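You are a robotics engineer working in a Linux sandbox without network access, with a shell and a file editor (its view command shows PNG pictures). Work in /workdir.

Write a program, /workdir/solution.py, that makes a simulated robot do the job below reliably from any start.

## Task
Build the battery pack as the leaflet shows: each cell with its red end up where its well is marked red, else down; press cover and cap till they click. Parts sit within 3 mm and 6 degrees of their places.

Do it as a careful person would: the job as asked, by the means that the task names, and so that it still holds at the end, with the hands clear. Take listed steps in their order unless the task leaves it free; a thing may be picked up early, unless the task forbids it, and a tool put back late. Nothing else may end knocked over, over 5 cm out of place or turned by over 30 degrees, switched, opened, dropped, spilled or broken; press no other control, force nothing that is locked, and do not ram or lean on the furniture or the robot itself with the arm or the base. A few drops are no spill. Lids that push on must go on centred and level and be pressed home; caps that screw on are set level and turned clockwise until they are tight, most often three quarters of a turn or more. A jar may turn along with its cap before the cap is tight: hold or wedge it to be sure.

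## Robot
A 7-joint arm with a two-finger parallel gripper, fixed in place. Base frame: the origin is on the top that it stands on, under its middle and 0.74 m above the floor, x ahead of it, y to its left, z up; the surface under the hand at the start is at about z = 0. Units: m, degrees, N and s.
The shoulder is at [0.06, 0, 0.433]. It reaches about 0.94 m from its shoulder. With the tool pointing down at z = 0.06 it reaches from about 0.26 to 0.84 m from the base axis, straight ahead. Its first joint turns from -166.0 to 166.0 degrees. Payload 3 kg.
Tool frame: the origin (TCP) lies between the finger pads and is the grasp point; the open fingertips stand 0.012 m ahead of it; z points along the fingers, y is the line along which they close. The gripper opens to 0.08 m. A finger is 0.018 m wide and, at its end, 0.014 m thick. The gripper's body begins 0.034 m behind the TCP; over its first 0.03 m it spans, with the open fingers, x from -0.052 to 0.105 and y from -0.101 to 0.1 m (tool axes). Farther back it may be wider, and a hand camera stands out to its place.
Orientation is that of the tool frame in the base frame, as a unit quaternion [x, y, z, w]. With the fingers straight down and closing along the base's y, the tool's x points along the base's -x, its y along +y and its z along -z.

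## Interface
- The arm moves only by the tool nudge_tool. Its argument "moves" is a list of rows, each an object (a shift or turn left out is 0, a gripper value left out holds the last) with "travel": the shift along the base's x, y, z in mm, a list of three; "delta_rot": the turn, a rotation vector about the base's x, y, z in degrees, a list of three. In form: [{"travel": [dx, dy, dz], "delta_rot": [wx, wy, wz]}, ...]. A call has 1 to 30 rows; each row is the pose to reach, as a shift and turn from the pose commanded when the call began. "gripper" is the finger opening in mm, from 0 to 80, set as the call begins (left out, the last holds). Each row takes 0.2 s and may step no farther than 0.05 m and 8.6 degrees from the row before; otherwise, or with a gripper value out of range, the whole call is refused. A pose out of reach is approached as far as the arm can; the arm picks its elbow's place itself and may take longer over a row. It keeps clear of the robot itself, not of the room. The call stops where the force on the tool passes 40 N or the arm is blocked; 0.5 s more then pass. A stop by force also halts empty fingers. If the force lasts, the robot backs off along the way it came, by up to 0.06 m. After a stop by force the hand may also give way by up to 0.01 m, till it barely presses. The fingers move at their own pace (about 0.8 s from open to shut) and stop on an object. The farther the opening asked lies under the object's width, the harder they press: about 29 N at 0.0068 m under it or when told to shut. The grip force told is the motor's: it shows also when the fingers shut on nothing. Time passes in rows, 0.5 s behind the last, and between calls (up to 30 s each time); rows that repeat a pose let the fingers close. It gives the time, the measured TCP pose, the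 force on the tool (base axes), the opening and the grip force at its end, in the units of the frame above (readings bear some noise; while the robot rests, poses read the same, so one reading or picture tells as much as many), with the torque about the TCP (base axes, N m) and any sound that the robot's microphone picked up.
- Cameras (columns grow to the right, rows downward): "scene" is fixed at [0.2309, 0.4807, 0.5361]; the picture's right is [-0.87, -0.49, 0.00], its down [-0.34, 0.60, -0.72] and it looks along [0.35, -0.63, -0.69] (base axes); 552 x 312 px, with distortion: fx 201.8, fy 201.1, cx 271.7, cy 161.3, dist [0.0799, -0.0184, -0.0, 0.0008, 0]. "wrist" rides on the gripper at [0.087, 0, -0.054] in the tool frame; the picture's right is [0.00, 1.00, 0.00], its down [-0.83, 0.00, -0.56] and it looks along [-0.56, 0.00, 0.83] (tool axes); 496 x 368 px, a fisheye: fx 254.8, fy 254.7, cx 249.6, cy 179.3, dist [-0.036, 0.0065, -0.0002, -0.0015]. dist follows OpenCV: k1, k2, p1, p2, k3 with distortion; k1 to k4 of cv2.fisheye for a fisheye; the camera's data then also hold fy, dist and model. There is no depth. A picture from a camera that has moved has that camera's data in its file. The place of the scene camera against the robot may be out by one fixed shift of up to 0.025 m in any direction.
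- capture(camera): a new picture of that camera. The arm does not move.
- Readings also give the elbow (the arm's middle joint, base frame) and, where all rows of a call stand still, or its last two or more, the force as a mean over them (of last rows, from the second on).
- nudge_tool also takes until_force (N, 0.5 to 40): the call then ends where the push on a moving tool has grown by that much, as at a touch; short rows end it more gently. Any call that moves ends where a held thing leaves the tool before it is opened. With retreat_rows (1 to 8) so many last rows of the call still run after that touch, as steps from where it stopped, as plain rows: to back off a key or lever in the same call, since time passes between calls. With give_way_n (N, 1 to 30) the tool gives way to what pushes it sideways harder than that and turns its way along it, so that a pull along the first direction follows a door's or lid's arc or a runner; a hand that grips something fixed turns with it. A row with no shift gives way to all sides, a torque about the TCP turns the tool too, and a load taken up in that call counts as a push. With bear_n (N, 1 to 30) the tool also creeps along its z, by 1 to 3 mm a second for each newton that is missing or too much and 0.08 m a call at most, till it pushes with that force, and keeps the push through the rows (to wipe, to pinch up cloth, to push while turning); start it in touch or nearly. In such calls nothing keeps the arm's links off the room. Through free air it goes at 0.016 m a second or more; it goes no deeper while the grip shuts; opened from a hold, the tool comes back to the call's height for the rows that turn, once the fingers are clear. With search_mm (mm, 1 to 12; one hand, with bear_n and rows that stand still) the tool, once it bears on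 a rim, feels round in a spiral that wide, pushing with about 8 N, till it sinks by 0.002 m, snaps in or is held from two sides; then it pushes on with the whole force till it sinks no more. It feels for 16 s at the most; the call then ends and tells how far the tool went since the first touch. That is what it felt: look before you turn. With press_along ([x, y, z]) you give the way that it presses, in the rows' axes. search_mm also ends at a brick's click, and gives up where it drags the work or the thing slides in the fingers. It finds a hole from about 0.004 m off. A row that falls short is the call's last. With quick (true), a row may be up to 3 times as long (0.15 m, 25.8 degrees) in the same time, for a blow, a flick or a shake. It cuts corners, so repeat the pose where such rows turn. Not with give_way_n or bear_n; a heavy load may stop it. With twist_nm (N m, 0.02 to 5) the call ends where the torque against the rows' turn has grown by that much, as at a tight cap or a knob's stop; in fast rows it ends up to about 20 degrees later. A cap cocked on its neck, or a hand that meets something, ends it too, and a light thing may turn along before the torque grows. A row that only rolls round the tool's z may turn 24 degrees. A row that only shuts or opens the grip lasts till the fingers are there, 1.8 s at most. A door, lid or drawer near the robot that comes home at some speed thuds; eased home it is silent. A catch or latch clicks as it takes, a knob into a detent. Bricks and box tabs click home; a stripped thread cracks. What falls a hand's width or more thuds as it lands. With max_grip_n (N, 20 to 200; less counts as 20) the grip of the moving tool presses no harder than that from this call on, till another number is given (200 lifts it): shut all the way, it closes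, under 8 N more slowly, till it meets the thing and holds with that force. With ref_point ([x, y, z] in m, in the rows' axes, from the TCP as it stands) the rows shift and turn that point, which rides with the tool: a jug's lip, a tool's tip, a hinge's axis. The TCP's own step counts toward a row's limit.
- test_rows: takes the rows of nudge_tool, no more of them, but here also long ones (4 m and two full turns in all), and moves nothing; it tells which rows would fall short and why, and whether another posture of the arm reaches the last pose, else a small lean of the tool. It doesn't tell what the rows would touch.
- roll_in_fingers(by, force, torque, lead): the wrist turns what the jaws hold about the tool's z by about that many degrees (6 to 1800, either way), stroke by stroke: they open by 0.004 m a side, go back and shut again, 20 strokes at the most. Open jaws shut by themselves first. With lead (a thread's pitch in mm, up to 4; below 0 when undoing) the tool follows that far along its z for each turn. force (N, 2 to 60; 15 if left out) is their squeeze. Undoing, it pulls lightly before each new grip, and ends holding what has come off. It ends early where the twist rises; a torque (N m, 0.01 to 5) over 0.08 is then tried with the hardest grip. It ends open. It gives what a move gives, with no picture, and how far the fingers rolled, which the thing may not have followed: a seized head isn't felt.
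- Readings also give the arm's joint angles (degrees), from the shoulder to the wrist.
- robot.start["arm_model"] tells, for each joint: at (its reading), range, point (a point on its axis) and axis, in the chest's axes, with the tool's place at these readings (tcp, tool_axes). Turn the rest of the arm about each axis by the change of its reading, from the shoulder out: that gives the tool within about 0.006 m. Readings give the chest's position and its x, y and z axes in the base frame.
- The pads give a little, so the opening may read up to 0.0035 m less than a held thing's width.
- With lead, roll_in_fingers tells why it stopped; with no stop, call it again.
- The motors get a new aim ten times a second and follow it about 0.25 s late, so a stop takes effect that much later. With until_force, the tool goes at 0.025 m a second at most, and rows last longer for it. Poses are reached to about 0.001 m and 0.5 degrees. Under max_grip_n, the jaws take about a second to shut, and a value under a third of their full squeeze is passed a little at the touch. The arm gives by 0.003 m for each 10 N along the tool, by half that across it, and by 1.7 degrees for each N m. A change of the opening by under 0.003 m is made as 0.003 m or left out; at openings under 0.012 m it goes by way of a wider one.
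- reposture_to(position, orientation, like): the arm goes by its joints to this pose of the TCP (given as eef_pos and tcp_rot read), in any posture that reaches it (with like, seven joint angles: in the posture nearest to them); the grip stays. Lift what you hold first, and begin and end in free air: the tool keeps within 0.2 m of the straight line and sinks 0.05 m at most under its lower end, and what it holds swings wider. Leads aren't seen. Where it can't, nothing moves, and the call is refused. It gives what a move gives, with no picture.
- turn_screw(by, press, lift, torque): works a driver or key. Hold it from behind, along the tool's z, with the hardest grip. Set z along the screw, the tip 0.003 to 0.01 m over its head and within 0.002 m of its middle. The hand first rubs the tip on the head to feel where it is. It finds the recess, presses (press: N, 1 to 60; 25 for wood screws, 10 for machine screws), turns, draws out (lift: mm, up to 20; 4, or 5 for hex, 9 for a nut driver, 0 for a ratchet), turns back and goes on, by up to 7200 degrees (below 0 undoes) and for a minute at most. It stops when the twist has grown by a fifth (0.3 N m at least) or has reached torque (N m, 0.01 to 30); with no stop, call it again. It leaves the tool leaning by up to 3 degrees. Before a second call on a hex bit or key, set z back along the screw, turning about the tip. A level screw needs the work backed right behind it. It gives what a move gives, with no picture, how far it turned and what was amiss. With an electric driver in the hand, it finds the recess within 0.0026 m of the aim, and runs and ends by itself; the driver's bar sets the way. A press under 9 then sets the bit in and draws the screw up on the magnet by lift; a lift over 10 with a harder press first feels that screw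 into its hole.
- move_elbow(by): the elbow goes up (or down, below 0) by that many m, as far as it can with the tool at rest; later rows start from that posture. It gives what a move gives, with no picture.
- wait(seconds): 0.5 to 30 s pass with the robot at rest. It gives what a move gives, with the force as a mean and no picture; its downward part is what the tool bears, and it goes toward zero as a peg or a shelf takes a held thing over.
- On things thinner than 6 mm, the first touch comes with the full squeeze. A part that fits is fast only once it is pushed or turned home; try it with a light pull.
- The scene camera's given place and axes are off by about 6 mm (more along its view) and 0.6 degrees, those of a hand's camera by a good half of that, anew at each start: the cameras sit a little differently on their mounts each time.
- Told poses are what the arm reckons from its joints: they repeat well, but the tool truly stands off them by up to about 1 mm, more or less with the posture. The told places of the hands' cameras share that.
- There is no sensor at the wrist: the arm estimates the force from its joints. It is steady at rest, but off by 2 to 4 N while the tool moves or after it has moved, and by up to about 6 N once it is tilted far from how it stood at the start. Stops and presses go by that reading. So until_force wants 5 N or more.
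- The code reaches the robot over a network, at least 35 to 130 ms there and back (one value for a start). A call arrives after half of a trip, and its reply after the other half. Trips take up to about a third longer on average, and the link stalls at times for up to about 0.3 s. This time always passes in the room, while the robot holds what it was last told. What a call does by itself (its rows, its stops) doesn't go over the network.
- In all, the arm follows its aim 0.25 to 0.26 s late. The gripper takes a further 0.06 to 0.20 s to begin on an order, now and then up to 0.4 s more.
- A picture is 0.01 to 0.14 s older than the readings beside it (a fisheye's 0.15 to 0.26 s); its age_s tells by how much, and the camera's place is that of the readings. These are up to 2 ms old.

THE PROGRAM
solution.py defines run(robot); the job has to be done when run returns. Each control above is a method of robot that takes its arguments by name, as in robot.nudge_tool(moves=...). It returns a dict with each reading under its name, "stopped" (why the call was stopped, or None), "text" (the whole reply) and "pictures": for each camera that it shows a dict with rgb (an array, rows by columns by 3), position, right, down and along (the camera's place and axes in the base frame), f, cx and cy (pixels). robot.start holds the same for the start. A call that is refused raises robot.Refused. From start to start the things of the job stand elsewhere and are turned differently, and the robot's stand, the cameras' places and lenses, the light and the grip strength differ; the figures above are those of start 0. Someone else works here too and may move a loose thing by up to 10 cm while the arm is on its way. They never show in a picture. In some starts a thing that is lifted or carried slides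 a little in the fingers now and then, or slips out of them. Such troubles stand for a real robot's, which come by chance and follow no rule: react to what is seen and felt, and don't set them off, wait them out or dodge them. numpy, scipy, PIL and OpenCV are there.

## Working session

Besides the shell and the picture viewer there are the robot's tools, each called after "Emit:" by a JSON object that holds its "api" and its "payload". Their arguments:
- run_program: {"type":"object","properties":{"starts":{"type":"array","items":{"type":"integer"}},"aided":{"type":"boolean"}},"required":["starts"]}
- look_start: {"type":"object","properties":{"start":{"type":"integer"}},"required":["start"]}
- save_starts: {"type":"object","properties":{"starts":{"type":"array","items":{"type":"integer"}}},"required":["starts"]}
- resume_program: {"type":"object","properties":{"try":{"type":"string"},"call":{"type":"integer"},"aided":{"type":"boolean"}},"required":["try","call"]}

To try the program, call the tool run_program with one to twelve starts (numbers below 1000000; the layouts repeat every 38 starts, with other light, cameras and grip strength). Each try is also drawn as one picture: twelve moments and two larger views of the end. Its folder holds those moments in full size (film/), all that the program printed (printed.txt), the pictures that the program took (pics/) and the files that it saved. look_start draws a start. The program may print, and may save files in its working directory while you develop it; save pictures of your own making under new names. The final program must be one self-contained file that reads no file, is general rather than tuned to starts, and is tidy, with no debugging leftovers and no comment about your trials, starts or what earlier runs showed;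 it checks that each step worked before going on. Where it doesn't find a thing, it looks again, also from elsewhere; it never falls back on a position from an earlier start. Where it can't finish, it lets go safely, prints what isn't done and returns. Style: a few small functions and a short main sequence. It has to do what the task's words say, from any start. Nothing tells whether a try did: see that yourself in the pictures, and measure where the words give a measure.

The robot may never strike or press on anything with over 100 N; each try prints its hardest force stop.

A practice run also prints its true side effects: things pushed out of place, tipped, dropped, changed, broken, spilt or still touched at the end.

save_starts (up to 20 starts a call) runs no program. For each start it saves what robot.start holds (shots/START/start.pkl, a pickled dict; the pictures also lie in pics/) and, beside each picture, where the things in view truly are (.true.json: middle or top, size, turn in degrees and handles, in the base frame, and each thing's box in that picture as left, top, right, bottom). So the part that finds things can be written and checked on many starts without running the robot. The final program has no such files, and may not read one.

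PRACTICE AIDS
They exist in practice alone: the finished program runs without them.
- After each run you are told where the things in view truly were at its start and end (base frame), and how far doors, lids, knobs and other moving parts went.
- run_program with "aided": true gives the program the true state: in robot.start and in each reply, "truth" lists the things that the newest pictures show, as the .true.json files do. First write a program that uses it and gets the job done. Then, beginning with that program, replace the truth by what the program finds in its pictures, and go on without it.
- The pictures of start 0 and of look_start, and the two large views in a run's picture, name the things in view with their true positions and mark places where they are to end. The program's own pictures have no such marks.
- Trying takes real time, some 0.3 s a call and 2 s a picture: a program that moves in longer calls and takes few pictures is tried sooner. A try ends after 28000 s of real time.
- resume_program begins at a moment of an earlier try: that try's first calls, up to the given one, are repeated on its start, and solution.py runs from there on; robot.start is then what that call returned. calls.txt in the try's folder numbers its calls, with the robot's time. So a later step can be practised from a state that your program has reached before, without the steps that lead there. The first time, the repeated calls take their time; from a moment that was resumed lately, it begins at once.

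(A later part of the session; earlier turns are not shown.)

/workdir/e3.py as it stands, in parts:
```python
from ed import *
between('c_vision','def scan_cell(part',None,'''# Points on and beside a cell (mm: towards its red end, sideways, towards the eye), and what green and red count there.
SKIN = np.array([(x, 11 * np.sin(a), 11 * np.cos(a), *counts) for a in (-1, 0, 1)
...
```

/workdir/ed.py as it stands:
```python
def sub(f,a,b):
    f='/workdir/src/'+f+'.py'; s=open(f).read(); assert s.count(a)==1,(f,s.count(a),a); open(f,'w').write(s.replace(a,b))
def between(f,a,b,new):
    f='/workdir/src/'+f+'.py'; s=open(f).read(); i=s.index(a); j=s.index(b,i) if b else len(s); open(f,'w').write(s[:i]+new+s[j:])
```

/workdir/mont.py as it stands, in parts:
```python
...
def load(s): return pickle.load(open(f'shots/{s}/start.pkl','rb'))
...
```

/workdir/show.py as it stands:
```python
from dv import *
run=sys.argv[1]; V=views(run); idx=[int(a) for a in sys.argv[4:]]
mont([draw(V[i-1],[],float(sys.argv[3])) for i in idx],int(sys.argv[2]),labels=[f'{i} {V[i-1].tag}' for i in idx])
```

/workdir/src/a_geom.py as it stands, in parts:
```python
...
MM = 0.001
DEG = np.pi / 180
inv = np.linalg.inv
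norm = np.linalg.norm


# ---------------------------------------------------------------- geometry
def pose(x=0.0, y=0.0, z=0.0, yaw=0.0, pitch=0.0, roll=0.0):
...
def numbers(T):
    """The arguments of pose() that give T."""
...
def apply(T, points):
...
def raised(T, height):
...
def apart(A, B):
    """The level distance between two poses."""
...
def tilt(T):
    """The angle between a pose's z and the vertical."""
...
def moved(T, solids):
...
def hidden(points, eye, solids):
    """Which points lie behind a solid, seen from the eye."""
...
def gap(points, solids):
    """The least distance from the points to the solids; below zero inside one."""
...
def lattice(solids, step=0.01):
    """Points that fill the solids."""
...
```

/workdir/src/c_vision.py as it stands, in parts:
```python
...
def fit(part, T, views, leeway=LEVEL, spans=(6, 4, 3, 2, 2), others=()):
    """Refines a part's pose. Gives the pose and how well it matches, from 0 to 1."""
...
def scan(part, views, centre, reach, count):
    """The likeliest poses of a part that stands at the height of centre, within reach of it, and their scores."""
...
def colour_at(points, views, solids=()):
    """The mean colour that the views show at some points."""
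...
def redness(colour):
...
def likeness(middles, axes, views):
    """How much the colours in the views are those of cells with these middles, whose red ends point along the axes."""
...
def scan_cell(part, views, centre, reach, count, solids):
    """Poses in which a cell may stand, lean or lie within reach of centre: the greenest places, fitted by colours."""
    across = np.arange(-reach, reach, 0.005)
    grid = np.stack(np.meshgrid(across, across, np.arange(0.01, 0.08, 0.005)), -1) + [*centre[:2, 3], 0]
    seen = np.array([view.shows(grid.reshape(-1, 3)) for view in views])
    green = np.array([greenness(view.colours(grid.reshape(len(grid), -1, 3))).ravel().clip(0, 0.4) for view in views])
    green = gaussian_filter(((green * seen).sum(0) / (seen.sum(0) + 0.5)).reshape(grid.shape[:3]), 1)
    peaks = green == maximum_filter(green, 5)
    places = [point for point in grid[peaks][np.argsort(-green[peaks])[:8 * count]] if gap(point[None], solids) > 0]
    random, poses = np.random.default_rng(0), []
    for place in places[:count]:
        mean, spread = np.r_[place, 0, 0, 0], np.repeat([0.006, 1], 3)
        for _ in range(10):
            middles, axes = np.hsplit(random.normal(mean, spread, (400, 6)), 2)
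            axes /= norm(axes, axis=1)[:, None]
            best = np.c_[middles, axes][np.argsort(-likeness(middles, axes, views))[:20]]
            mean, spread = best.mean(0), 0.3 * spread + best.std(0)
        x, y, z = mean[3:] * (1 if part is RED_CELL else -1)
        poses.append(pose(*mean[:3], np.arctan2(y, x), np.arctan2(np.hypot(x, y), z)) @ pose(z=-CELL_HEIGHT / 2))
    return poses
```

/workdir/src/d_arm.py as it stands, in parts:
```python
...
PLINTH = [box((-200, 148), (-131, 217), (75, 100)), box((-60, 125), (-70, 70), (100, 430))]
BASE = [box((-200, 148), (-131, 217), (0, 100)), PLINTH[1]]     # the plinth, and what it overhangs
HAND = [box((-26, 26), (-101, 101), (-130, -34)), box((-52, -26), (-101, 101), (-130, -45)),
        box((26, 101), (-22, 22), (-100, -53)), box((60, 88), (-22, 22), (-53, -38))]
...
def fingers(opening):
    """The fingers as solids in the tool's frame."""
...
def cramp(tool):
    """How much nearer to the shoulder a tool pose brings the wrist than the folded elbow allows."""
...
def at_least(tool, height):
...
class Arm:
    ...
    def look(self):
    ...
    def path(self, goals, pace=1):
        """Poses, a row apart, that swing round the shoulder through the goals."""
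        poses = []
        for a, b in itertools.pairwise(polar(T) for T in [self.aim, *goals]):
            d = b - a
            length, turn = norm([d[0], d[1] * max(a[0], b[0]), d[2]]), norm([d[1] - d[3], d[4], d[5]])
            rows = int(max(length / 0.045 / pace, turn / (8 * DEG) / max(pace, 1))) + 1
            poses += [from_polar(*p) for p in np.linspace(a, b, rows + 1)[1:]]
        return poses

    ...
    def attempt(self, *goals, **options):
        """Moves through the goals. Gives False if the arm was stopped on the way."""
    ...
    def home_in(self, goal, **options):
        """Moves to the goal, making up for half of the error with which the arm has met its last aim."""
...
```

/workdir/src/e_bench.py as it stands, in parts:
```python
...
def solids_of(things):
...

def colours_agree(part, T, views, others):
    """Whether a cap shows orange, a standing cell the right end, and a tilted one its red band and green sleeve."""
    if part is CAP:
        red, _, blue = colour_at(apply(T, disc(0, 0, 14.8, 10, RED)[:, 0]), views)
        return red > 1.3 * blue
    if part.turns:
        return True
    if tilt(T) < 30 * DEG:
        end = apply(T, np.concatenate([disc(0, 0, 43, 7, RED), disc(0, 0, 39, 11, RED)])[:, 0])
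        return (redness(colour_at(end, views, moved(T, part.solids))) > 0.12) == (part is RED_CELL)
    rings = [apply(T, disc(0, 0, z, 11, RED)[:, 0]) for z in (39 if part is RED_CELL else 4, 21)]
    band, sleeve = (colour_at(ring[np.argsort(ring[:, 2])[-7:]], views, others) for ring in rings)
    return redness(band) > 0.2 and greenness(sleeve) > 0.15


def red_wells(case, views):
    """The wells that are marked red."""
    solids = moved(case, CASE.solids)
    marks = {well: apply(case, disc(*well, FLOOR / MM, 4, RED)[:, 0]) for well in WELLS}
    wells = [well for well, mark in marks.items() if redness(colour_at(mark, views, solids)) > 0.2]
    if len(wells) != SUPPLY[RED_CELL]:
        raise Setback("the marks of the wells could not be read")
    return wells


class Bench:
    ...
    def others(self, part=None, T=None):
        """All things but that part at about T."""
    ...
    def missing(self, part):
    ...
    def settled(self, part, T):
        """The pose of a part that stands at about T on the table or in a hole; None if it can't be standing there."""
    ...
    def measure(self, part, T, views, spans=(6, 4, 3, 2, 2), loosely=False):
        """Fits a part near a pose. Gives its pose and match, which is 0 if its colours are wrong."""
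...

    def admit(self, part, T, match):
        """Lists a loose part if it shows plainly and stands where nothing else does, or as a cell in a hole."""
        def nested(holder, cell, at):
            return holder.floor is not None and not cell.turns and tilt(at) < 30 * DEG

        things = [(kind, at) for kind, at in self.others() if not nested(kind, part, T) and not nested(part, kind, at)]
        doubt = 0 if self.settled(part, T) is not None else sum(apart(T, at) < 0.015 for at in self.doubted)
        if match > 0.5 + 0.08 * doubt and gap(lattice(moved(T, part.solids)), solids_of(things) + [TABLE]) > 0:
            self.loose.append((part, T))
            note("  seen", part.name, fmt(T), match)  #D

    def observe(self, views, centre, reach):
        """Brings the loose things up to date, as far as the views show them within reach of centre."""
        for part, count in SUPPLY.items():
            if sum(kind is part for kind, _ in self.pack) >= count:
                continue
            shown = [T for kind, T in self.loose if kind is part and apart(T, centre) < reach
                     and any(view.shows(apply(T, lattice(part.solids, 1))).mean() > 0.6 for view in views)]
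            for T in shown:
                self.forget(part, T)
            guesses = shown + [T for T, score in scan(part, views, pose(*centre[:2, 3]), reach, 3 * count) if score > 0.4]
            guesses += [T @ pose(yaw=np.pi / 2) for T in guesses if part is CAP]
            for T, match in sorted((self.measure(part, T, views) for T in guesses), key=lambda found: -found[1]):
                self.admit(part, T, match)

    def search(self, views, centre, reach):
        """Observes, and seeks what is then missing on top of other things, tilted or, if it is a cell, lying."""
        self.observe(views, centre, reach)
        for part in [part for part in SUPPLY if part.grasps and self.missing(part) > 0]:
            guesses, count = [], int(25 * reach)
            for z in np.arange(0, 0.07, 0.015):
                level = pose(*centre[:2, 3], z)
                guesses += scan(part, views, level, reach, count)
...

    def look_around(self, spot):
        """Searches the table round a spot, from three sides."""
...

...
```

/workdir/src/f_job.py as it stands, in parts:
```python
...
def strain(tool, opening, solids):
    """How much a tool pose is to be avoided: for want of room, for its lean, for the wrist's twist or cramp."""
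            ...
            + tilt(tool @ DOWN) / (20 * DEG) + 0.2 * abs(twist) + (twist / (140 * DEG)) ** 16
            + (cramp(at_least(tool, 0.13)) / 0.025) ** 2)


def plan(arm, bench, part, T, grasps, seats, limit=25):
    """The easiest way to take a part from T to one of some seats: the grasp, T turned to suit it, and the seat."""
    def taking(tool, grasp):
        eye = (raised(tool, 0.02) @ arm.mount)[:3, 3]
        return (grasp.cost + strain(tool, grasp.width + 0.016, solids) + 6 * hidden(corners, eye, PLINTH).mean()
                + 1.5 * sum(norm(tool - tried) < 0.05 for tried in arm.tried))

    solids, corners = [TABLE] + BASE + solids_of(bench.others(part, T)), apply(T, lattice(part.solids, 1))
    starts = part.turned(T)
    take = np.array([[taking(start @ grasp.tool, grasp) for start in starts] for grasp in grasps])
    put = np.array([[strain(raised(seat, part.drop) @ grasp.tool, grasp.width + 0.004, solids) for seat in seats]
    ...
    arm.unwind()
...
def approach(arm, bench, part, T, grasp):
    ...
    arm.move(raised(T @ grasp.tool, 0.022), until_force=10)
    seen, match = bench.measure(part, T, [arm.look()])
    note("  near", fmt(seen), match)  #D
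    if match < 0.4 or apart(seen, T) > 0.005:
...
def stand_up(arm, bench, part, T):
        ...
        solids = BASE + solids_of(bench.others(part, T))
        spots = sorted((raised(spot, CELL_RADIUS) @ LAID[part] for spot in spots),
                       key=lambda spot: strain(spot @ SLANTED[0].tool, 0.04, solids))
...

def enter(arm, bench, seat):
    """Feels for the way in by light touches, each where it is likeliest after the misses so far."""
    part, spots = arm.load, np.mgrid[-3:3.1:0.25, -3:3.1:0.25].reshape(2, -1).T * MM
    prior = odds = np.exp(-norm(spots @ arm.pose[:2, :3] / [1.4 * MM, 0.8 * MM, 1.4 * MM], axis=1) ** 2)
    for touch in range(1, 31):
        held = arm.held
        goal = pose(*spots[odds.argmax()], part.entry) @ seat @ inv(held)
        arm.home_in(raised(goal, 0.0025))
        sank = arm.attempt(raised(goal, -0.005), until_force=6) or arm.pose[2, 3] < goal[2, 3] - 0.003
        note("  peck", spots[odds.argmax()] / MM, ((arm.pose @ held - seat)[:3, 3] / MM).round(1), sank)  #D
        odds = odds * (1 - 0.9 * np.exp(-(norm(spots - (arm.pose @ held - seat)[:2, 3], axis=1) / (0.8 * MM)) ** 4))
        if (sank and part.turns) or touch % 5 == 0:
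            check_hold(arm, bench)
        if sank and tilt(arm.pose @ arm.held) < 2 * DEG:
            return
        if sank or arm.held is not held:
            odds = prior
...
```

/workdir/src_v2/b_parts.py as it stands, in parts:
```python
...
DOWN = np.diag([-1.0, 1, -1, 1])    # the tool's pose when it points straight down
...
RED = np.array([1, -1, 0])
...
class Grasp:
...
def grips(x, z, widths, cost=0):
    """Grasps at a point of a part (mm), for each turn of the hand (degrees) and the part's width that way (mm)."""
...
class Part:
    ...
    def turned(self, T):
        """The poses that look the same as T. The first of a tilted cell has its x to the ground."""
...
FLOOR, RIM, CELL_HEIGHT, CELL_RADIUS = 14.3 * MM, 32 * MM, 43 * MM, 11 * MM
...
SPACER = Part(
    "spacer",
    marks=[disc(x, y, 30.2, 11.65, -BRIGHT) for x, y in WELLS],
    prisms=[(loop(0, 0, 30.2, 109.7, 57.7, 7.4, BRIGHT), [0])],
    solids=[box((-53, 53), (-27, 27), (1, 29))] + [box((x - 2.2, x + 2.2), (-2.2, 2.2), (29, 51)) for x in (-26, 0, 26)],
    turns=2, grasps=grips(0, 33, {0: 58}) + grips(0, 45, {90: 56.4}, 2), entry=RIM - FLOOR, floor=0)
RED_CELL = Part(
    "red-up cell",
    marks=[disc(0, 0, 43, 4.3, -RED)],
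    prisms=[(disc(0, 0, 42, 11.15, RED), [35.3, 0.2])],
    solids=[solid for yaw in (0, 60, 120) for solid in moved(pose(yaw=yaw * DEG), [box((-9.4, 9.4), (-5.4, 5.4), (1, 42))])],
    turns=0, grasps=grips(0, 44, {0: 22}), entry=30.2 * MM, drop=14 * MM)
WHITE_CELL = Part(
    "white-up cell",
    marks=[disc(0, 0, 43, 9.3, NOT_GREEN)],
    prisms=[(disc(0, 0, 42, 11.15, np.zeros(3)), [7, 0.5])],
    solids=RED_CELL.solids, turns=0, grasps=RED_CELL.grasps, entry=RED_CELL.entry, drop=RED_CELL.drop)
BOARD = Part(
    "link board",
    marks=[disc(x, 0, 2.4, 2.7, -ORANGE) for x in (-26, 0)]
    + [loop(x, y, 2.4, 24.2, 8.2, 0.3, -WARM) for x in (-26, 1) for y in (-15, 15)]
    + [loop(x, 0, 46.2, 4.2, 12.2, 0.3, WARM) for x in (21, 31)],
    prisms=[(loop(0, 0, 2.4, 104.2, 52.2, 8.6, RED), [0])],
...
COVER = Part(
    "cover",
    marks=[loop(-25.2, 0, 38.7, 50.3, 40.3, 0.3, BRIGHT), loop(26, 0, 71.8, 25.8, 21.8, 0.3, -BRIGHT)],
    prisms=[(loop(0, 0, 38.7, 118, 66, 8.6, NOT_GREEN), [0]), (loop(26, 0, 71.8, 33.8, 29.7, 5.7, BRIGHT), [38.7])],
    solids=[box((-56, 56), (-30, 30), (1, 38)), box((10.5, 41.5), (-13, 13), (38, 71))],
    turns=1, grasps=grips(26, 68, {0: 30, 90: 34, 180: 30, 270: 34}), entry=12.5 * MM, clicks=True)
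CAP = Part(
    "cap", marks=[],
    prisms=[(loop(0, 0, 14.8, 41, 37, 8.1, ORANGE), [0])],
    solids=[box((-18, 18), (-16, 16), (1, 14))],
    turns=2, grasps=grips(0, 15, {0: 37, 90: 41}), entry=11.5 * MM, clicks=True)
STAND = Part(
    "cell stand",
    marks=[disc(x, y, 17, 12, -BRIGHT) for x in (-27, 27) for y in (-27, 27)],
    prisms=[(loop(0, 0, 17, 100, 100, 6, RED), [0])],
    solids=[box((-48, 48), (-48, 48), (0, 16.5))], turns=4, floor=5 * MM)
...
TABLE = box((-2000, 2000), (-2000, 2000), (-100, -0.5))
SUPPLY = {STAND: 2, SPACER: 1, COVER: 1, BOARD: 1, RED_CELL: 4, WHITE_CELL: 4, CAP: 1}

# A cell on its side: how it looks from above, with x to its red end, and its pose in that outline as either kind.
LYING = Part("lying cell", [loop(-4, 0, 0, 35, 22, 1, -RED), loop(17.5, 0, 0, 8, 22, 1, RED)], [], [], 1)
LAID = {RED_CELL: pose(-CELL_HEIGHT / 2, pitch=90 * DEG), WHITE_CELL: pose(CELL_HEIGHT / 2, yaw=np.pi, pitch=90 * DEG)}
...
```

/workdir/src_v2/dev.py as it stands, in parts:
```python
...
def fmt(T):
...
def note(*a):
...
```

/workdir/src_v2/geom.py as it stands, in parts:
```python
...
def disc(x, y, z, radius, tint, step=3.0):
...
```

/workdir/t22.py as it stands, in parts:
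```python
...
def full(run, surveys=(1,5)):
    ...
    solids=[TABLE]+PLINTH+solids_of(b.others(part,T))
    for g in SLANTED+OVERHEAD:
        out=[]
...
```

```bash
cd /workdir && cat brief.py; python brief.py 022 | cut -c1-200 | grep -v SETB | head -40;  python brief.py 023 | cut -c1-200 | grep -i peck; sed -n 178,186p runs/023_start35/notes.txt | cut -c1-200; python show.py 023_start35 2 1.3 68 69
```

```text
import sys,re,glob,numpy as np
for f in sorted(glob.glob(f'runs/{sys.argv[1]}*/notes.txt'),key=lambda f:int(f.split('start')[1].split('/')[0])):
    pk=[]; out=[]; lo={}
    for l in open(f):
        l=l.rstrip()
        if '] ==' in l: pk.append(0)
        if '  peck' in l: pk[-1]+=1
        m=re.search(r'cost (\S+) (\S+) unreached (\d+) (\d+)',l)
        if m and (float(m.group(1))+float(m.group(2))>5 or int(m.group(3))+int(m.group(4))>0): out.append(l)
        if 'SETBACK' in l or 'Traceback' in l or 'Error' in l or 'out of reach' in l or 'thud' in l: out.append(l)
        m=re.search(r'\]\s+(near|gripped|seated) .*\] (\S+)$',l)
        if m: lo[m.group(1)]=min(lo.get(m.group(1),1),float(m.group(2)))
        m=re.search(r'in hand .*\] (\S+) (\S+)',l)
        if m: lo['hand']=min(lo.get('hand',1),float(m.group(1)))
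    print(f.split('/')[1],'pecks',''.join(str(p) if p<10 else '(%d)'%p for p in pk),lo,'unwinds',open(f).read().count('unwound'))
    for l in out[:14]: print('     ',re.sub(r'\s+',' ',l)[:190])
022_start18 pecks 1111111212(10)1 {'near': 0.74, 'gripped': 0.51, 'hand': 0.61, 'seated': 0.68} unwinds 1
      [25] plan red-up cell [241.5, -1.0, -0.0, 0.0, 0.0, -0.0] grasp [0.0, 0.0, 44.0, 0.0, 45.0, 0.0] cost 2.70 3.66 unreached 4 0 twists [ 45. -14.]
      [50] plan white-up cell [166.3, 194.0, 5.0, 0.0, 0.0, 0.0] grasp [0.0, 0.0, 44.0, 0.0, 45.0, 0.0] cost 2.63 3.45 unreached 2 0 twists [106. 14.]
      [68] plan cap [87.5, 248.1, 0.0, -1.2, 0.0, 0.0] grasp [0.0, 0.0, 15.0, 90.0, 45.0, -0.0] cost 7.39 2.31 unreached 0 0 twists [ 40. -16.]
022_start21 pecks 611111111111 {'near': 0.51, 'gripped': 0.48, 'hand': 0.52, 'seated': 0.6} unwinds 2
      [26] plan red-up cell [194.2, 102.5, -0.0, 0.0, 0.0, -0.0] grasp [0.0, 0.0, 44.0, 0.0, 45.0, 0.0] cost 2.90 3.63 unreached 1 0 twists [82. -6.]
022_start23 pecks 111111111121 {'near': 0.63, 'gripped': 0.6, 'hand': 0.37, 'seated': 0.7} unwinds 1
      [67] plan cap [0.5, 275.0, -0.0, 131.7, 0.0, 0.0] grasp [0.0, 0.0, 15.0, 0.0, 45.0, 0.0] cost 5.27 2.61 unreached 0 1 twists [ 15. -102.]
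022_start24 pecks 111111111131 {'near': 0.74, 'gripped': 0.53, 'hand': 0.58, 'seated': 0.7} unwinds 0
022_start25 pecks 111111111111 {'near': 0.66, 'gripped': 0.54, 'hand': 0.57, 'seated': 0.65} unwinds 1
022_start26 pecks 111111111111 {'near': 0.65, 'gripped': 0.52, 'hand': 0.48, 'seated': 0.68} unwinds 2
022_start27 pecks 11101111111101 {'near': 0.73, 'gripped': 0.37, 'hand': 0.42, 'seated': 0.74} unwinds 3
      [26] mv t=135 {'until_force': 10} err [ 0.2 -0.2 46. ] {'out of reach, approached as far as the arm can': "row 1 (row 1: the arm would meet the robot's body; short by 0.017 m and 0.0 degrees
      [26] mv t=136 {} err [ 0.1 0. -13.9] {'out of reach, approached as far as the arm can': 'row 1 (row 1: joint 4 at its end (1 is at the shoulder); short by 0.014 m and 0.0 degrees)'} F [-0.9,
      [71] plan cap [157.7, 255.7, -0.0, -136.6, 0.0, 0.0] grasp [0.0, 0.0, 15.0, 0.0, -15.0, 0.0] cost 4.95 0.99 unreached 0 0 twists [-109. 70.]
      [73] mv t=386 {'until_force': 8} err [ 0.2 0.3 14.9] {'out of reach, approached as far as the arm can': "row 1 (row 1: the arm would meet the robot's body; short by 0.015 m and 0.0 degrees)"
      [76] plan cap [157.7, 255.8, 0.0, 43.5, 0.0, 0.0] grasp [0.0, 0.0, 15.0, 0.0, 45.0, 0.0] cost 6.42 2.49 unreached 1 0 twists [71. 70.]
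022_start28 pecks 03111121111203 {'near': 0.71, 'gripped': 0.42, 'hand': 0.37, 'seated': 0.72} unwinds 2
      [74] mv t=396 {'until_force': 10} err [ 0.7 -0.1 6.3] {'out of reach, approached as far as the arm can': 'row 3 (row 3: joint 4, 6 at its end (1 is at the shoulder); short by 0.006 m and 0.0
      [74] mv t=400 {} err [-83.7 -32.2 -34.6] {'out of reach, approached as far as the arm can': 'row 3 (row 3: joint 5, 6 at its end (1 is at the shoulder); short by 0.01 m and 1.0 degrees)'} F 
      [74] mv t=404 {'gripper': 80} err [-15.4 -5.4 42.6] {'out of reach, approached as far as the arm can': 'row 12 (row 12: joint 6, 7 at its end (1 is at the shoulder); short by 0.002 m and 4.0
      [74] mv t=405 {} err [ -1.2 -0.2 -36.1] {'out of reach, approached as far as the arm can': 'row 1 (row 1: joint 6, 7 at its end (1 is at the shoulder); short by 0.036 m and 0.0 degrees)'} F 
      [74] mv t=406 {} err [-70.2 -28.1 -71.8] {'out of reach, approached as far as the arm can': 'row 1 (row 1: joint 6, 7 at its end (1 is at the shoulder); short by 0.034 m and 1.0 degrees)'} F
      [77] plan cap [263.3, 81.0, 0.0, -71.7, 0.0, 0.0] grasp [0.0, 0.0, 15.0, 90.0, 15.0, 0.0] cost 1.46 0.79 unreached 3 0 twists [ 48. -12.]
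022_start29 pecks 111111111111 {'near': 0.7, 'gripped': 0.57, 'hand': 0.67, 'seated': 0.71} unwinds 1
022_start30 pecks 111111111111 {'near': 0.74, 'gripped': 0.54, 'hand': 0.56, 'seated': 0.6} unwinds 1
      [67] plan cap [154.0, 232.9, -0.0, -42.9, 0.0, 0.0] grasp [0.0, 0.0, 15.0, 90.0, 45.0, -0.0] cost 15.62 2.32 unreached 4 0 twists [ 66. -20.]
023_start0 pecks 111111111121 {'near': 0.72, 'gripped': 0.52, 'hand': 0.62, 'seated': 0.58} unwinds 2
023_start2 pecks 111111111113 {'near': 0.72, 'gripped': 0.47, 'hand': 0.56, 'seated': 0.75} unwinds 2
023_start6 pecks 1000000000000000000 {'near': 0.85, 'gripped': 0.81, 'hand': 0.86, 'seated': 0.97} unwinds 5
023_start7 pecks 0401151311110(30)(14)3 {'near': 0.66, 'gripped': 0.65, 'hand': 0.25, 'seated': 0.69} unwinds 9
023_start8 pecks 11111111000000000000000 {'near': 0.74, 'gripped': 0.53, 'hand': 0.62, 'seated': 0.64} unwinds 9
023_start31 pecks 111111111111 {'near': 0.7, 'gripped': 0.53, 'hand': 0.06, 'seated': 0.7} unwinds 1
023_start32 pecks 11111001110000000000000 {'near': 0.0, 'gripped': 0.43, 'hand': 0.77, 'seated': 0.66} unwinds 5
023_start33 pecks 1111411110111 {'near': 0.07, 'gripped': 0.46, 'hand': 0.61, 'seated': 0.75} unwinds 1
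023_start34 pecks 1101111111131 {'near': 0.0, 'gripped': 0.46, 'hand': 0.48, 'seated': 0.68} unwinds 2
023_start35 pecks 111111111131 {'near': 0.72, 'gripped': 0.35, 'hand': 0.47, 'seated': 0.7} unwinds 1
023_start36 pecks 0111111111111 {'near': 0.04, 'gripped': 0.58, 'hand': 0.64, 'seated': 0.64} unwinds 1
023_start37 pecks 111111111131 {'near': 0.68, 'gripped': 0.54, 'hand': 0.54, 'seated': 0.59} unwinds 0
[66]    mv t=337 {'bear_n': 20, 'press_along': [0, 0, -1]} err [ 0.   0.4 -1. ]  {'heard': 'snap'} F [-4.8, -1.8, 18.9] w 29.30 39.80
[66]    mv t=340 {} err [-1.1 -0.7 -7.4]   F [-0.5, -0.3, -1.1] w 37.20 0.00
[67]   seated [0.3, 1.4, 0.4, 0.5, -0.1, 0.1] 0.87
[67]   track spacer [0.9, -2.1, 14.3, 0.3] 0.00
[67] == cap [26.0, 0.0, 60.5]
[67]   plan cap [210.3, 498.9, -0.0, 39.4, 0.0, 0.0] grasp [0.0, 0.0, 15.0, 0.0, -15.0, 0.0] cost 1.57 1.02 unreached 0 0 twists [79. 78.]
[68]   seen cap [210.7, 499.1, 0.0, 38.9, 0.0, 0.0] 0.93
[69]   near [211.7, 499.4, 0.0, 38.8, 0.0, 0.0] 0.76
[69]    mv t=351 {'until_force': 8} err [-0.2 -0.3  0.2] the force on the tool passed its limit at 40 N (the readings are from after the stop); the commanded pose is now the measured one {'stops so fa
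```

View /workdir/v/m.png

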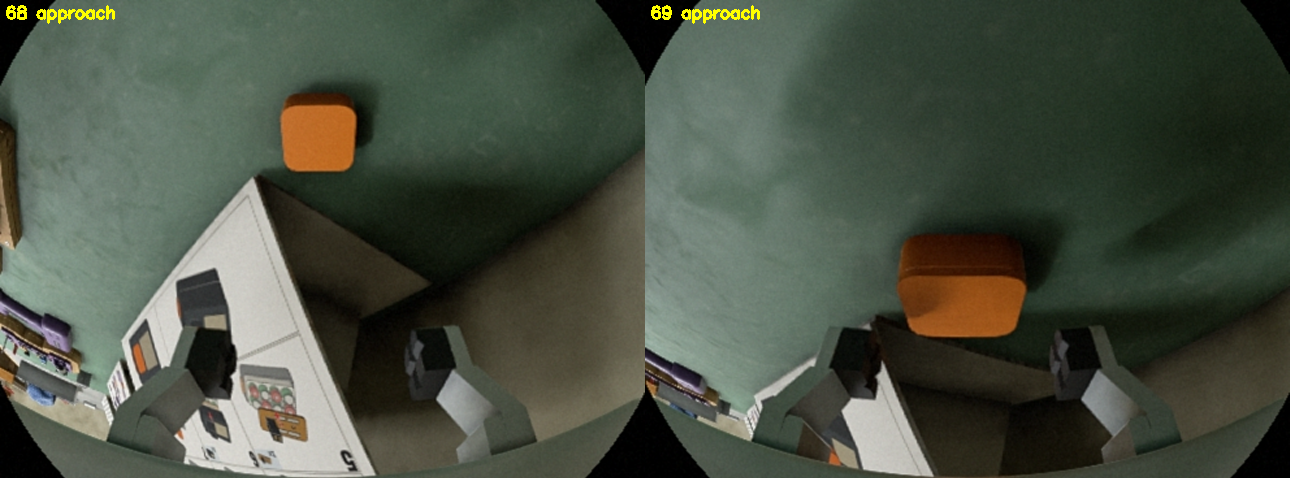

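```bash
cd /workdir && cat > t30.py <<'EOF'
from t22 import *
V,b=full('023_start35')
L=b.fixed[0][1]; print(fmt(L))
tool=pose(.2117,.4994,0,38.8*DEG)@pose(0,0,.015,0,-15*DEG)@DOWN
print('tcp in leaflet',fmt(inv(L)@tool@DOWN))
S=solids_of(b.fixed)
for solid in HAND: print(round(gap(apply(tool,lattice([solid],.005)),S)/MM))
print(round(gap(apply(tool,lattice(fingers(.055),.003)),S)/MM))
for z in range(0,320,40): print(z,round(gap(apply(tool,np.array([[0,0,-z*MM]])),S)/MM), (apply(inv(L)@tool,np.array([0,0,-z*MM]))/MM).round())
for o in V[3].truth+V[1].truth+V[2].truth:
    if 'leaf' in o['name']: print(o); break
EOF
python t30.py; grep -n "" runs/023_start35/calls.txt | grep -E " 3(4[5-9]|5[0-3])\.[0-9] s"
```

```text
[469.7, 475.5, 0.0, -2.7, 0.0, 0.0]
tcp in leaflet [-258.8, 11.7, 15.0, 41.5, -15.0, 0.0]
31
16
84
104
19
0 50 [-259.   12.   15.]
40 61 [-267.    5.   54.]
80 80 [-274.   -2.   92.]
120 102 [-282.   -9.  131.]
160 126 [-290.  -16.  170.]
200 150 [-298.  -23.  208.]
240 176 [-305.  -29.  247.]
280 201 [-313.  -36.  285.]
{'name': 'battery pack leaflet', 'centre': [0.476, 0.572, 0.133], 'size': [0.42, 0.193, 0.265], 'yaw': -3.0, 'tilt': 0, 'foot_top_z': [0.0, 0.265]}
267:267 349.3 s nudge_tool
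268:268 349.4 s capture
269:269 351.2 s nudge_tool
270:270 353.2 s nudge_tool
271:271 353.3 s capture
272:272 353.4 s test_rows
```

View /workdir/runs/023_start35/film.png

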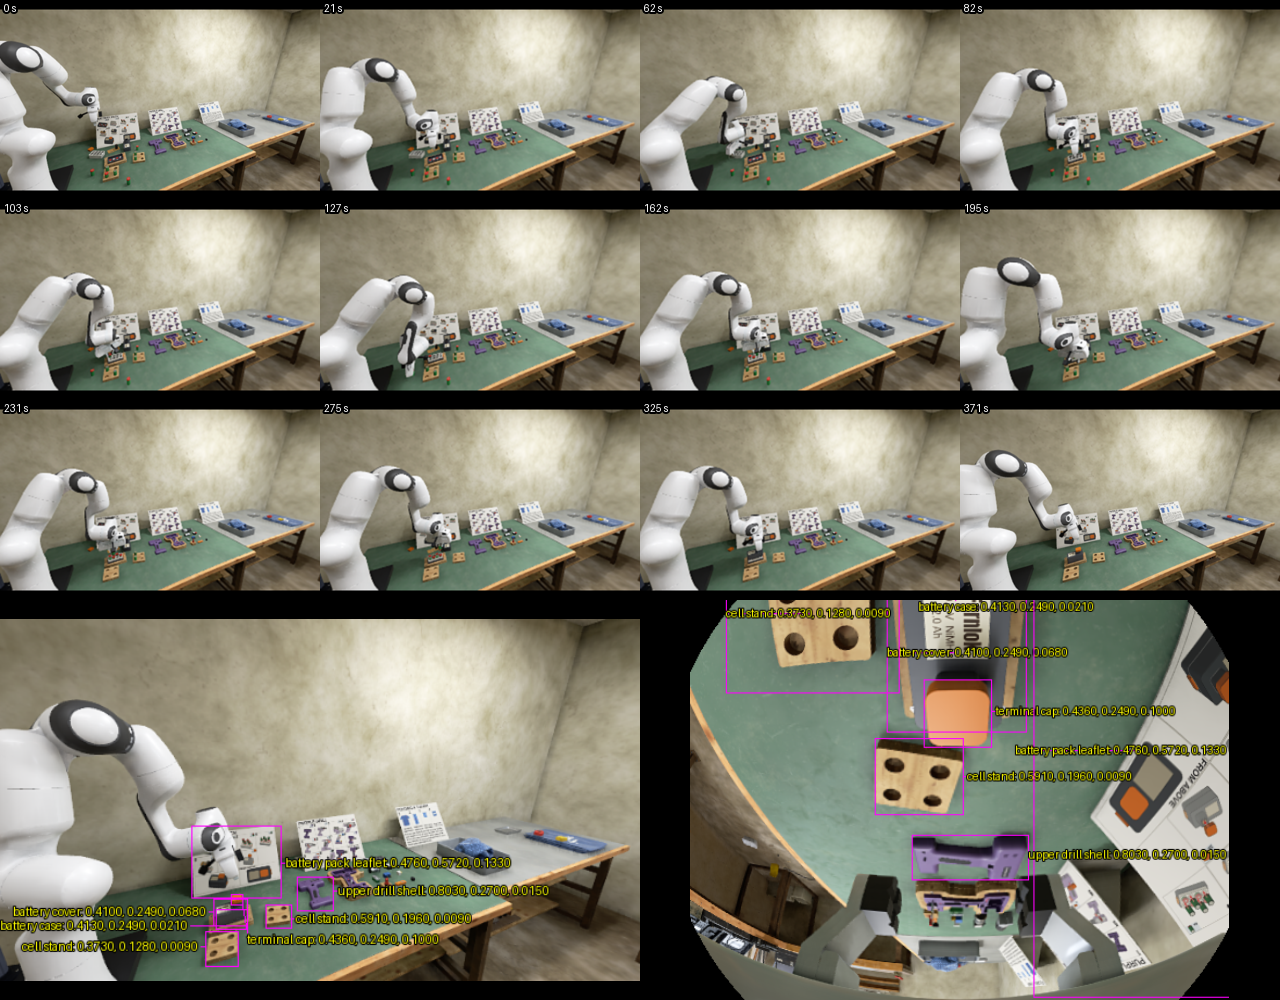

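```bash
cd /workdir && grep -v -E "  seen" runs/022_start28/notes.txt | awk '/== cap/{p=1} p' | cut -c1-330 | head -24; grep -v -E "  seen" runs/022_start27/notes.txt | sed -n '/^\[2[456]\]/p' | cut -c1-300; grep -h -B3 -A1 "near.* 0\.0[0-9]$" runs/023_start3[346]/notes.txt | cut -c1-200
```

```text
[73] == cap [26.0, 0.0, 60.5]
[73]   plan cap [263.2, 80.8, -0.0, -71.9, 0.0, 0.0] grasp [0.0, 0.0, 15.0, 90.0, 0.0, 0.0] cost 0.17 0.04 unreached 0 0 twists [ 49. -12.]
[74]    mv t=396 {'until_force': 10} err [ 0.7 -0.1  6.3]  {'out of reach, approached as far as the arm can': 'row 3 (row 3: joint 4, 6 at its end (1 is at the shoulder); short by 0.006 m and 0.0 degrees)'} F [0.5, 2.0, -0.1] w 59.40 0.20
[74] SETBACK the arm fell short [264.3, 81.2, 43.3, -162.2, 0.2, -180.0]
[74]    mv t=400 {} err [-83.7 -32.2 -34.6]  {'out of reach, approached as far as the arm can': 'row 3 (row 3: joint 5, 6 at its end (1 is at the shoulder); short by 0.01 m and 1.0 degrees)'} F [1.2, 2.1, -0.8] w 59.40 0.00
[74]    mv t=404 {'gripper': 80} err [-15.4  -5.4  42.6]  {'out of reach, approached as far as the arm can': 'row 12 (row 12: joint 6, 7 at its end (1 is at the shoulder); short by 0.002 m and 4.0 degrees)'} F [-0.3, 0.7, 0.5] w 79.90 0.00
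[74] SETBACK the arm fell short [379.1, 127.6, 202.6, -87.1, 0.6, -179.7]
[74]    mv t=405 {} err [ -1.2  -0.2 -36.1]  {'out of reach, approached as far as the arm can': 'row 1 (row 1: joint 6, 7 at its end (1 is at the shoulder); short by 0.036 m and 0.0 degrees)'} F [-0.3, 1.8, -1.1] w 79.90 0.10
[74]    mv t=406 {} err [-70.2 -28.1 -71.8]  {'out of reach, approached as far as the arm can': 'row 1 (row 1: joint 6, 7 at its end (1 is at the shoulder); short by 0.034 m and 1.0 degrees)'} F [-1.7, 2.1, 0.4] w 79.90 0.20
[74]   unwinding [-24.5, 25.2, 56.2, 137.8, 140.1, -33.0, -209.3]
[74]   unwound [17.3, -6.5, 4.7, 151.9, 0.9, 34.7, -45.9]
[77] == cap [26.0, 0.0, 60.5]
[77]   plan cap [263.3, 81.0, 0.0, -71.7, 0.0, 0.0] grasp [0.0, 0.0, 15.0, 90.0, 15.0, 0.0] cost 1.46 0.79 unreached 3 0 twists [ 48. -12.]
[79]   near [264.0, 81.7, 0.0, -72.0, 0.0, 0.0] 0.94
[79]    mv t=440 {'gripper': 0.0} err [-0.3 -0.1  0.3]   F [0.0, 1.7, -0.3] w 40.20 39.60
[80]   gripped [0.3, 0.1, -0.2, 0.7, -0.1, -0.1] 0.79
[81]   in hand [ 0.4 -0.2  0.6  0. ] 0.81 0.90 
[81]   track cover [0.7, -1.0, 32.0, -0.1] 0.49
[81]    mv t=449 {'until_force': 6} err [ 0.  -0.   4.8] TOUCH  F [-0.3, 1.0, 1.2] w 40.20 39.70
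[81]   peck [0. 0.] [-0.   0.  11.3] False
[81]    mv t=451 {'until_force': 6} err [-0.2 -0.1  5. ] TOUCH  F [1.4, 1.9, 1.8] w 40.20 39.80
[81]   peck [ 0. -1.] [-0.1 -1.1 11.5] False
[81]   peck [0. 1.] [0.  1.  6.5] True
[82]   in hand [ 0.4 -0.2  0.5 -0. ] 0.94 1.00 
[24]   in hand [ 1.1 -0.9  1.1 -0.2] 0.89 0.77 
[24]   track spacer [0.7, -0.4, 14.3, 0.0] 0.95
[24]   peck [0. 0.] [-0.2 -0.4 24.9] True
[24]   lowered [-0.4, 0.2, 13.4, 0.0, 0.2, 0.3]
[25]   seated [-1.5, 0.2, -0.0, -0.0, 0.0, -0.0] 0.91
[25]   track spacer [0.4, -1.5, 14.3, 0.0] 0.87
[25] == red-up cell [13.0, 13.0, 0.0]
[25]   plan red-up cell [263.7, 133.4, 5.0, 90.0, 0.0, 0.0] grasp [0.0, 0.0, 44.0, 0.0, 0.0, 0.0] cost 0.04 0.38 unreached 0 0 twists [-12. -18.]
[26]    mv t=135 {'until_force': 10} err [ 0.2 -0.2 46. ]  {'out of reach, approached as far as the arm can': "row 1 (row 1: the arm would meet the robot's body; short by 0.017 m and 0.0 degrees)"} F [-0.8, 0.0, 0.1] w 40.30 0.10
[26] SETBACK the arm fell short [263.6, 133.7, 117.0, -90.0, 0.1, 179.8]
[26]    mv t=136 {} err [  0.1   0.  -13.9]  {'out of reach, approached as far as the arm can': 'row 1 (row 1: joint 4 at its end (1 is at the shoulder); short by 0.014 m and 0.0 degrees)'} F [-0.9, 2.1, -0.7] w 40.30 0.00
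[55] == link board [0.0, 0.0, 43.0]
[55]   plan link board [548.9, 359.0, 0.0, -16.6, 0.0, 0.0] grasp [26.0, 0.0, 42.0, 90.0, 0.0, 0.0] cost 0.02 0.05 unreached 0 0 twists [  6. -15.]
[56]   seen link board [549.5, 359.3, 0.0, -16.7, 0.0, 0.0] 0.89
[57]   near [553.1, 365.8, -0.0, -10.8, 0.0, 0.0] 0.07
[57] SETBACK the link board is not where it was seen [574.2, 351.9, 63.5, -106.6, 0.2, -179.9]
--
[21]   seen red-up cell [651.3, -294.4, -0.0, 0.0, 0.0, 0.0] 0.98
[21]   seen red-up cell [567.4, -226.4, -0.0, 0.0, 0.0, 0.0] 0.87
[21]   seen white-up cell [505.8, -288.2, 5.0, -0.0, 0.0, -0.0] 0.82
[22]   near [567.4, -228.2, 0.0, 30.0, 0.0, 0.0] 0.00
[22] SETBACK the red-up cell is not where it was seen [567.3, -226.5, 66.2, -150.0, -0.1, -179.8]
--
[9]   plan spacer [203.6, 340.5, 0.0, 179.3, 0.0, 0.0] grasp [0.0, 0.0, 33.0, 0.0, 0.0, 0.0] cost 0.23 0.25 unreached 0 0 twists [-67.  72.]
[10]   seen spacer [203.4, 340.1, -0.0, -0.6, -0.0, -0.0] 1.00
[10]   seen white-up cell [261.4, 203.4, 5.0, 0.0, 0.0, -0.0] 0.80
[11]   near [202.1, 338.0, 0.0, 176.8, 0.0, 0.0] 0.04
[11] SETBACK the spacer is not where it was seen [204.2, 339.8, 54.5, -0.5, -0.2, -180.0]
```

```bash
cd /workdir && cat > e4.py <<'EOF'
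from ed import *
between('b_parts','# A cell on its side:',None,'''# The hand can hold a cell both lying and standing if it slants; the other grasps only serve to shift a lying one.
SLANTED = [Grasp(pose(-0.0055, 0, 0.036, pitch=-lean * DEG) @ pose(yaw=yaw * DEG) @ DOWN, 2 * CELL_RADIUS, cost)
           for lean, yaw, cost in ((40, 0, 0), (60, 180, 2))]
SHIFTING = [Grasp(pose(x * MM, 0, z * MM, pitch=-lean * DEG) @ pose(yaw=yaw * DEG) @ DOWN, width * MM)
            for x, z, lean, widths in ((-4, 21.5, 90, {0: 22, 90: 43, 180: 22, 270: 43}),
                                       (-5.5, 9, 130, {180: 22}), (-5.5, 9, 110, {0: 22, 180: 22}),
                                       (-5.5, 34, 50, {0: 22}), (-5.5, 34, 70, {0: 22, 180: 22}))
            for yaw, width in widths.items()]
''')
sub('b_parts','grasps=grips(0, 15, {0: 37, 90: 41})','grasps=grips(0, 17, {0: 37, 90: 41})')
between('e_bench','def colours_agree','def red_wells','''def colours_agree(part, T, views):
    """Whether a cap shows orange, and a standing cell the right end."""
    if part is CAP:
        red, _, blue = colour_at(apply(T, disc(0, 0, 14.8, 10, RED)[:, 0]), views)
        return red > 1.3 * blue
    if part.turns or tilt(T) > 30 * DEG:
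        return True
    end = apply(T, np.concatenate([disc(0, 0, 43, 7, RED), disc(0, 0, 39, 11, RED)])[:, 0])
    return (redness(colour_at(end, views, moved(T, part.solids))) > 0.12) == (part is RED_CELL)


def shows_sleeve(part, T, views):
    """Whether the views show a cell's colours, the right way round, at that pose."""
    middle, axis = apply(T, np.array([[0, 0, CELL_HEIGHT / 2]])), T[None, :3, 2] * (1 if part is RED_CELL else -1)
    return likeness(middle, axis, views) > max(1.5, likeness(middle, -axis, views))


''')
sub('e_bench','colours_agree(part, T, views, others)\n\n    def admit','colours_agree(part, T, views)\n\n    def admit')
between('e_bench','    def search(','    def look_around','''    def grope(self, part, T, views):
        """Fits a part that may be tilted any way, from a rough pose and from others near it. Gives the best fit."""
        best, middle = self.measure(part, T, views, (4, 3, 2, 2), True), part.solids[0][0]
        for spans in [(10, 8, 6, 4, 3, 2, 2)] * 12:
            nudge = middle @ pose(*RANDOM.normal(0, [0.002] * 3 + [8 * DEG] * 3)) @ inv(middle)
            found = self.measure(part, (best[0] if best[1] > 0.3 else T) @ nudge, views, spans, True)
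            best = max(best, found, key=lambda found: found[1])
        return best

    def search(self, views, centre, reach):
        """Observes, and seeks what is then missing on top of other things, tilted or, if it is a cell, lying."""
        self.observe(views, centre, reach)
        for part in [part for part in SUPPLY if part.grasps and self.missing(part) > 0]:
            scans = [scan(part, views, pose(*centre[:2, 3], z), reach, 5) for z in np.arange(0, 0.07, 0.015)]
            guesses = [T for T, _ in sorted(itertools.chain(*scans), key=lambda guess: -guess[1]) if self.vacant(part, T, -0.004)][:8]
            if not part.turns:
                guesses += scan_cell(part, views, centre, reach, 6, solids_of(self.others()))
            for T, match in sorted((self.grope(part, T, views) for T in guesses), key=lambda found: -found[1]):
                note("   cand", part.name, fmt(T), match, part.turns or likeness(apply(T, np.array([[0, 0, CELL_HEIGHT / 2]])), T[None, :3, 2] * (1 if part is RED_CELL else -1), views)[0]) if match > 0.45 else 0  #D
                if self.missing(part) > 0 and (part.turns or shows_sleeve(part, T, views)):
                    standing = self.settled(part, T)
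                    self.admit(part, T if standing is None else standing, match)

''')
between('e_bench','    def admit(','    def observe','''    def vacant(self, part, T, room=0.0):
        """Whether a part could be at T: where nothing else is, or as a cell in a hole."""
        def nested(holder, cell, at):
            return holder.floor is not None and not cell.turns and tilt(at) < 60 * DEG

        things = [(kind, at) for kind, at in self.others() if not nested(kind, part, T) and not nested(part, kind, at)]
        return gap(lattice(moved(T, part.solids)), solids_of(things) + [TABLE]) > room

    def admit(self, part, T, match):
        """Lists a loose part if it shows plainly, and more plainly each time that it was not there after all."""
        doubt = 0 if self.settled(part, T) is not None else sum(apart(T, at) < 0.015 for at in self.doubted)
        if match > 0.5 + 0.08 * doubt and self.vacant(part, T, -0.002 * (tilt(T) > 4 * DEG)):
            self.loose.append((part, T))
            note("  seen", part.name, fmt(T), match)  #D

''')
sub('a_geom','norm = np.linalg.norm\n','norm = np.linalg.norm\nRANDOM = np.random.default_rng(0)\n')
sub('c_vision','    random, poses = np.random.default_rng(0), []\n','    poses = []\n')
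sub('c_vision','random.normal(','RANDOM.normal(')
# job
sub('f_job','''    def taking(tool, grasp):
        eye = (raised(tool, 0.02) @ arm.mount)[:3, 3]
        return (grasp.cost + strain(tool, grasp.width + 0.016, solids) + 6 * hidden(corners, eye, PLINTH).mean()
                + 1.5 * sum(norm(tool - tried) < 0.05 for tried in arm.tried))

    solids, corners = [TABLE] + BASE + solids_of(bench.others(part, T)), apply(T, lattice(part.solids, 1))
    starts = part.turned(T)
''','''    def taking(tool, grasp):
        return (grasp.cost + strain(tool, grasp.width + 0.016, solids) + 4 * shaded(arm, part, T, raised(tool, 0.022))
                + 1.5 * sum(norm(tool - tried) < 0.05 for tried in arm.tried))

    solids, starts = [TABLE] + BASE + solids_of(bench.others(part, T)), part.turned(T)
''')
sub('f_job','def plan(','''def shaded(arm, part, T, tool):
    """The share of a part that the plinth hides from the hand's camera."""
    return hidden(apply(T, lattice(part.solids, 1)), (tool @ arm.mount)[:3, 3], PLINTH).mean()


def plan(''')
sub('f_job','''    seen, match = bench.measure(part, T, [arm.look()])
    note("  near"''','''    if shaded(arm, part, T, arm.pose) > 0.6:
        return T
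    seen, match = bench.measure(part, T, [arm.look()])
    note("  near"''')
sub('f_job','(cramp(at_least(tool, 0.13)) / 0.025) ** 2','(cramp(at_least(raised(tool, 0.05), 0.13)) / 0.018) ** 2')
sub('f_job','''        spots = sorted((raised(spot, CELL_RADIUS) @ LAID[part] for spot in spots),''','''        laid = pose(-CELL_HEIGHT / 2, 0, CELL_RADIUS, pitch=90 * DEG)
        spots = sorted((spot @ laid for spot in spots),''')
sub('f_job','OVERHEAD','SHIFTING')
between('f_job','def enter(','        if (sank and part.turns)','''def enter(arm, bench, seat):
    """Feels for the way in by light touches, each at the shift and turn that are likeliest after the misses so far."""
    part, length = arm.load, arm.load.solids[0][1][0] if arm.load.turns else 0
    spots = np.mgrid[-3:3.1:0.25, -3:3.1:0.25, -1.2:1.3:0.4].reshape(3, -1).T * [MM, MM, DEG]
    prior = odds = np.exp(-norm(spots[:, :2] @ arm.pose[:2, :3] / [1.4 * MM, 0.8 * MM, 1.4 * MM], axis=1) ** 2
                          - (spots[:, 2] / (0.7 * DEG)) ** 2)
    for touch in range(1, 31):
        held, (x, y, yaw) = arm.held, spots[odds.argmax()]
        goal = pose(x, y, part.entry) @ seat @ pose(yaw=yaw) @ inv(held)
        arm.home_in(raised(goal, 0.0025))
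        sank = arm.attempt(raised(goal, -0.005), until_force=6) or arm.pose[2, 3] < goal[2, 3] - 0.003
        shift, turn = (arm.pose @ held - seat)[:2, 3], numbers(inv(seat) @ arm.pose @ held)[3]
        note("  peck", (spots[odds.argmax()] / [MM, MM, DEG]).round(1), ((arm.pose @ held - seat)[:3, 3] / MM).round(1), turn / DEG, sank)  #D
        misfit = np.hypot(norm(spots[:, :2] - shift, axis=1), length * (spots[:, 2] - turn))
        odds = odds * (1 - 0.9 * np.exp(-(misfit / (0.8 * MM)) ** 4))
''')
EOF
python e4.py; cat > t31.py <<'EOF'
from t22 import *
import glob
def mid(part,T): return apply(T,np.array([0,0,{RED_CELL:.0215,WHITE_CELL:.0215,BOARD:.023,COVER:.036,CAP:.0075,SPACER:.0255}[part]]))
KIND={'link board':BOARD,'battery cover':COVER,'terminal cap':CAP,'cell spacer':SPACER}
def thing(o):
    if o['name']=='battery cell': return RED_CELL if o['tilt']<=90 else WHITE_CELL
    return KIND.get(o['name'])
def cases():
    out=[('023_start32',89,'white'),('023_start6',18,'red'),('023_start8',53,'white'),('023_start8',64,'white'),('023_start32',38,'white'),('022_start28',12,'spacer'),('021_start13',38,'red')]
    for run in sorted(glob.glob('runs/026*')):
        out+=[(run[5:],int(m.group(1)),m.group(2)) for m in re.finditer(r'\[(\d+)\] DROP (\w+)',open(run+'/notes.txt').read())]
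    return out
if __name__=='__main__':
  cur=None
  for run,i,name in cases()[int(sys.argv[1]):int(sys.argv[2])]:
    if run!=cur: V,b0=full(run); cur=run; stands=[t for t in b0.loose if t[0] is STAND]; pack0=list(b0.pack)
    vs=V[i:i+3]; truth={tuple(o['centre']):o for v in vs for o in v.truth}
    part=[p for p in SUPPLY if p.name.startswith(name)][0]; b=b0; b.loose=list(stands); b.pack=pack0[:1 if part is SPACER else 2]
    c=vs[1].tool; dv.QUIET=True; t=time.time()
    b.missing=lambda p:1*(p is part)
    b.observe(vs,c,.2); n=len(b.loose); log=[]; dv.note=None
    b.search.__func__.__globals__['note']=lambda *a: log.append(a)
    b.search(vs,c,.2); t=time.time()-t
    print(run,i,name,'t%.0f'%t)
    for o in truth.values():
        if thing(o) and (thing(o) is part or not part.turns and not thing(o).turns) and norm(np.array(o['centre'][:2])-c[:2,3])<.2 and (8<o['tilt']<172 or o['centre'][2]>.0375):
            e=min([(norm(mid(k,T)-o['centre'])/MM,tilt(T)/DEG) for k,T in b.loose if k is not STAND]+[(999,0)])
            print('     truth',o['centre'],o['tilt'],'found' if e[0]<4 else 'MISSED',np.round(e))
    for k,T in b.loose:
        if k is part and min(norm(mid(k,T)-o['centre']) for o in truth.values())>.004: print('     PHANTOM',fmt(T),[a[3] for a in log if a[0]=='  seen' and a[2]==fmt(T)])
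    print('     cands',[(round(a[3],2),round(float(a[4]),1)) for a in log if 'cand' in a[0]])
EOF
(python t31.py 0 30 > o1.txt 2>&1 &  python t31.py 30 70 > o2.txt 2>&1; wait); cat o1.txt o2.txt | sed 's/np.float64//g' | cut -c1-170
```

```text
Still running in the background as job /tmp/bash_jobs.1000/57f60cbba908 (pid 6007).
```

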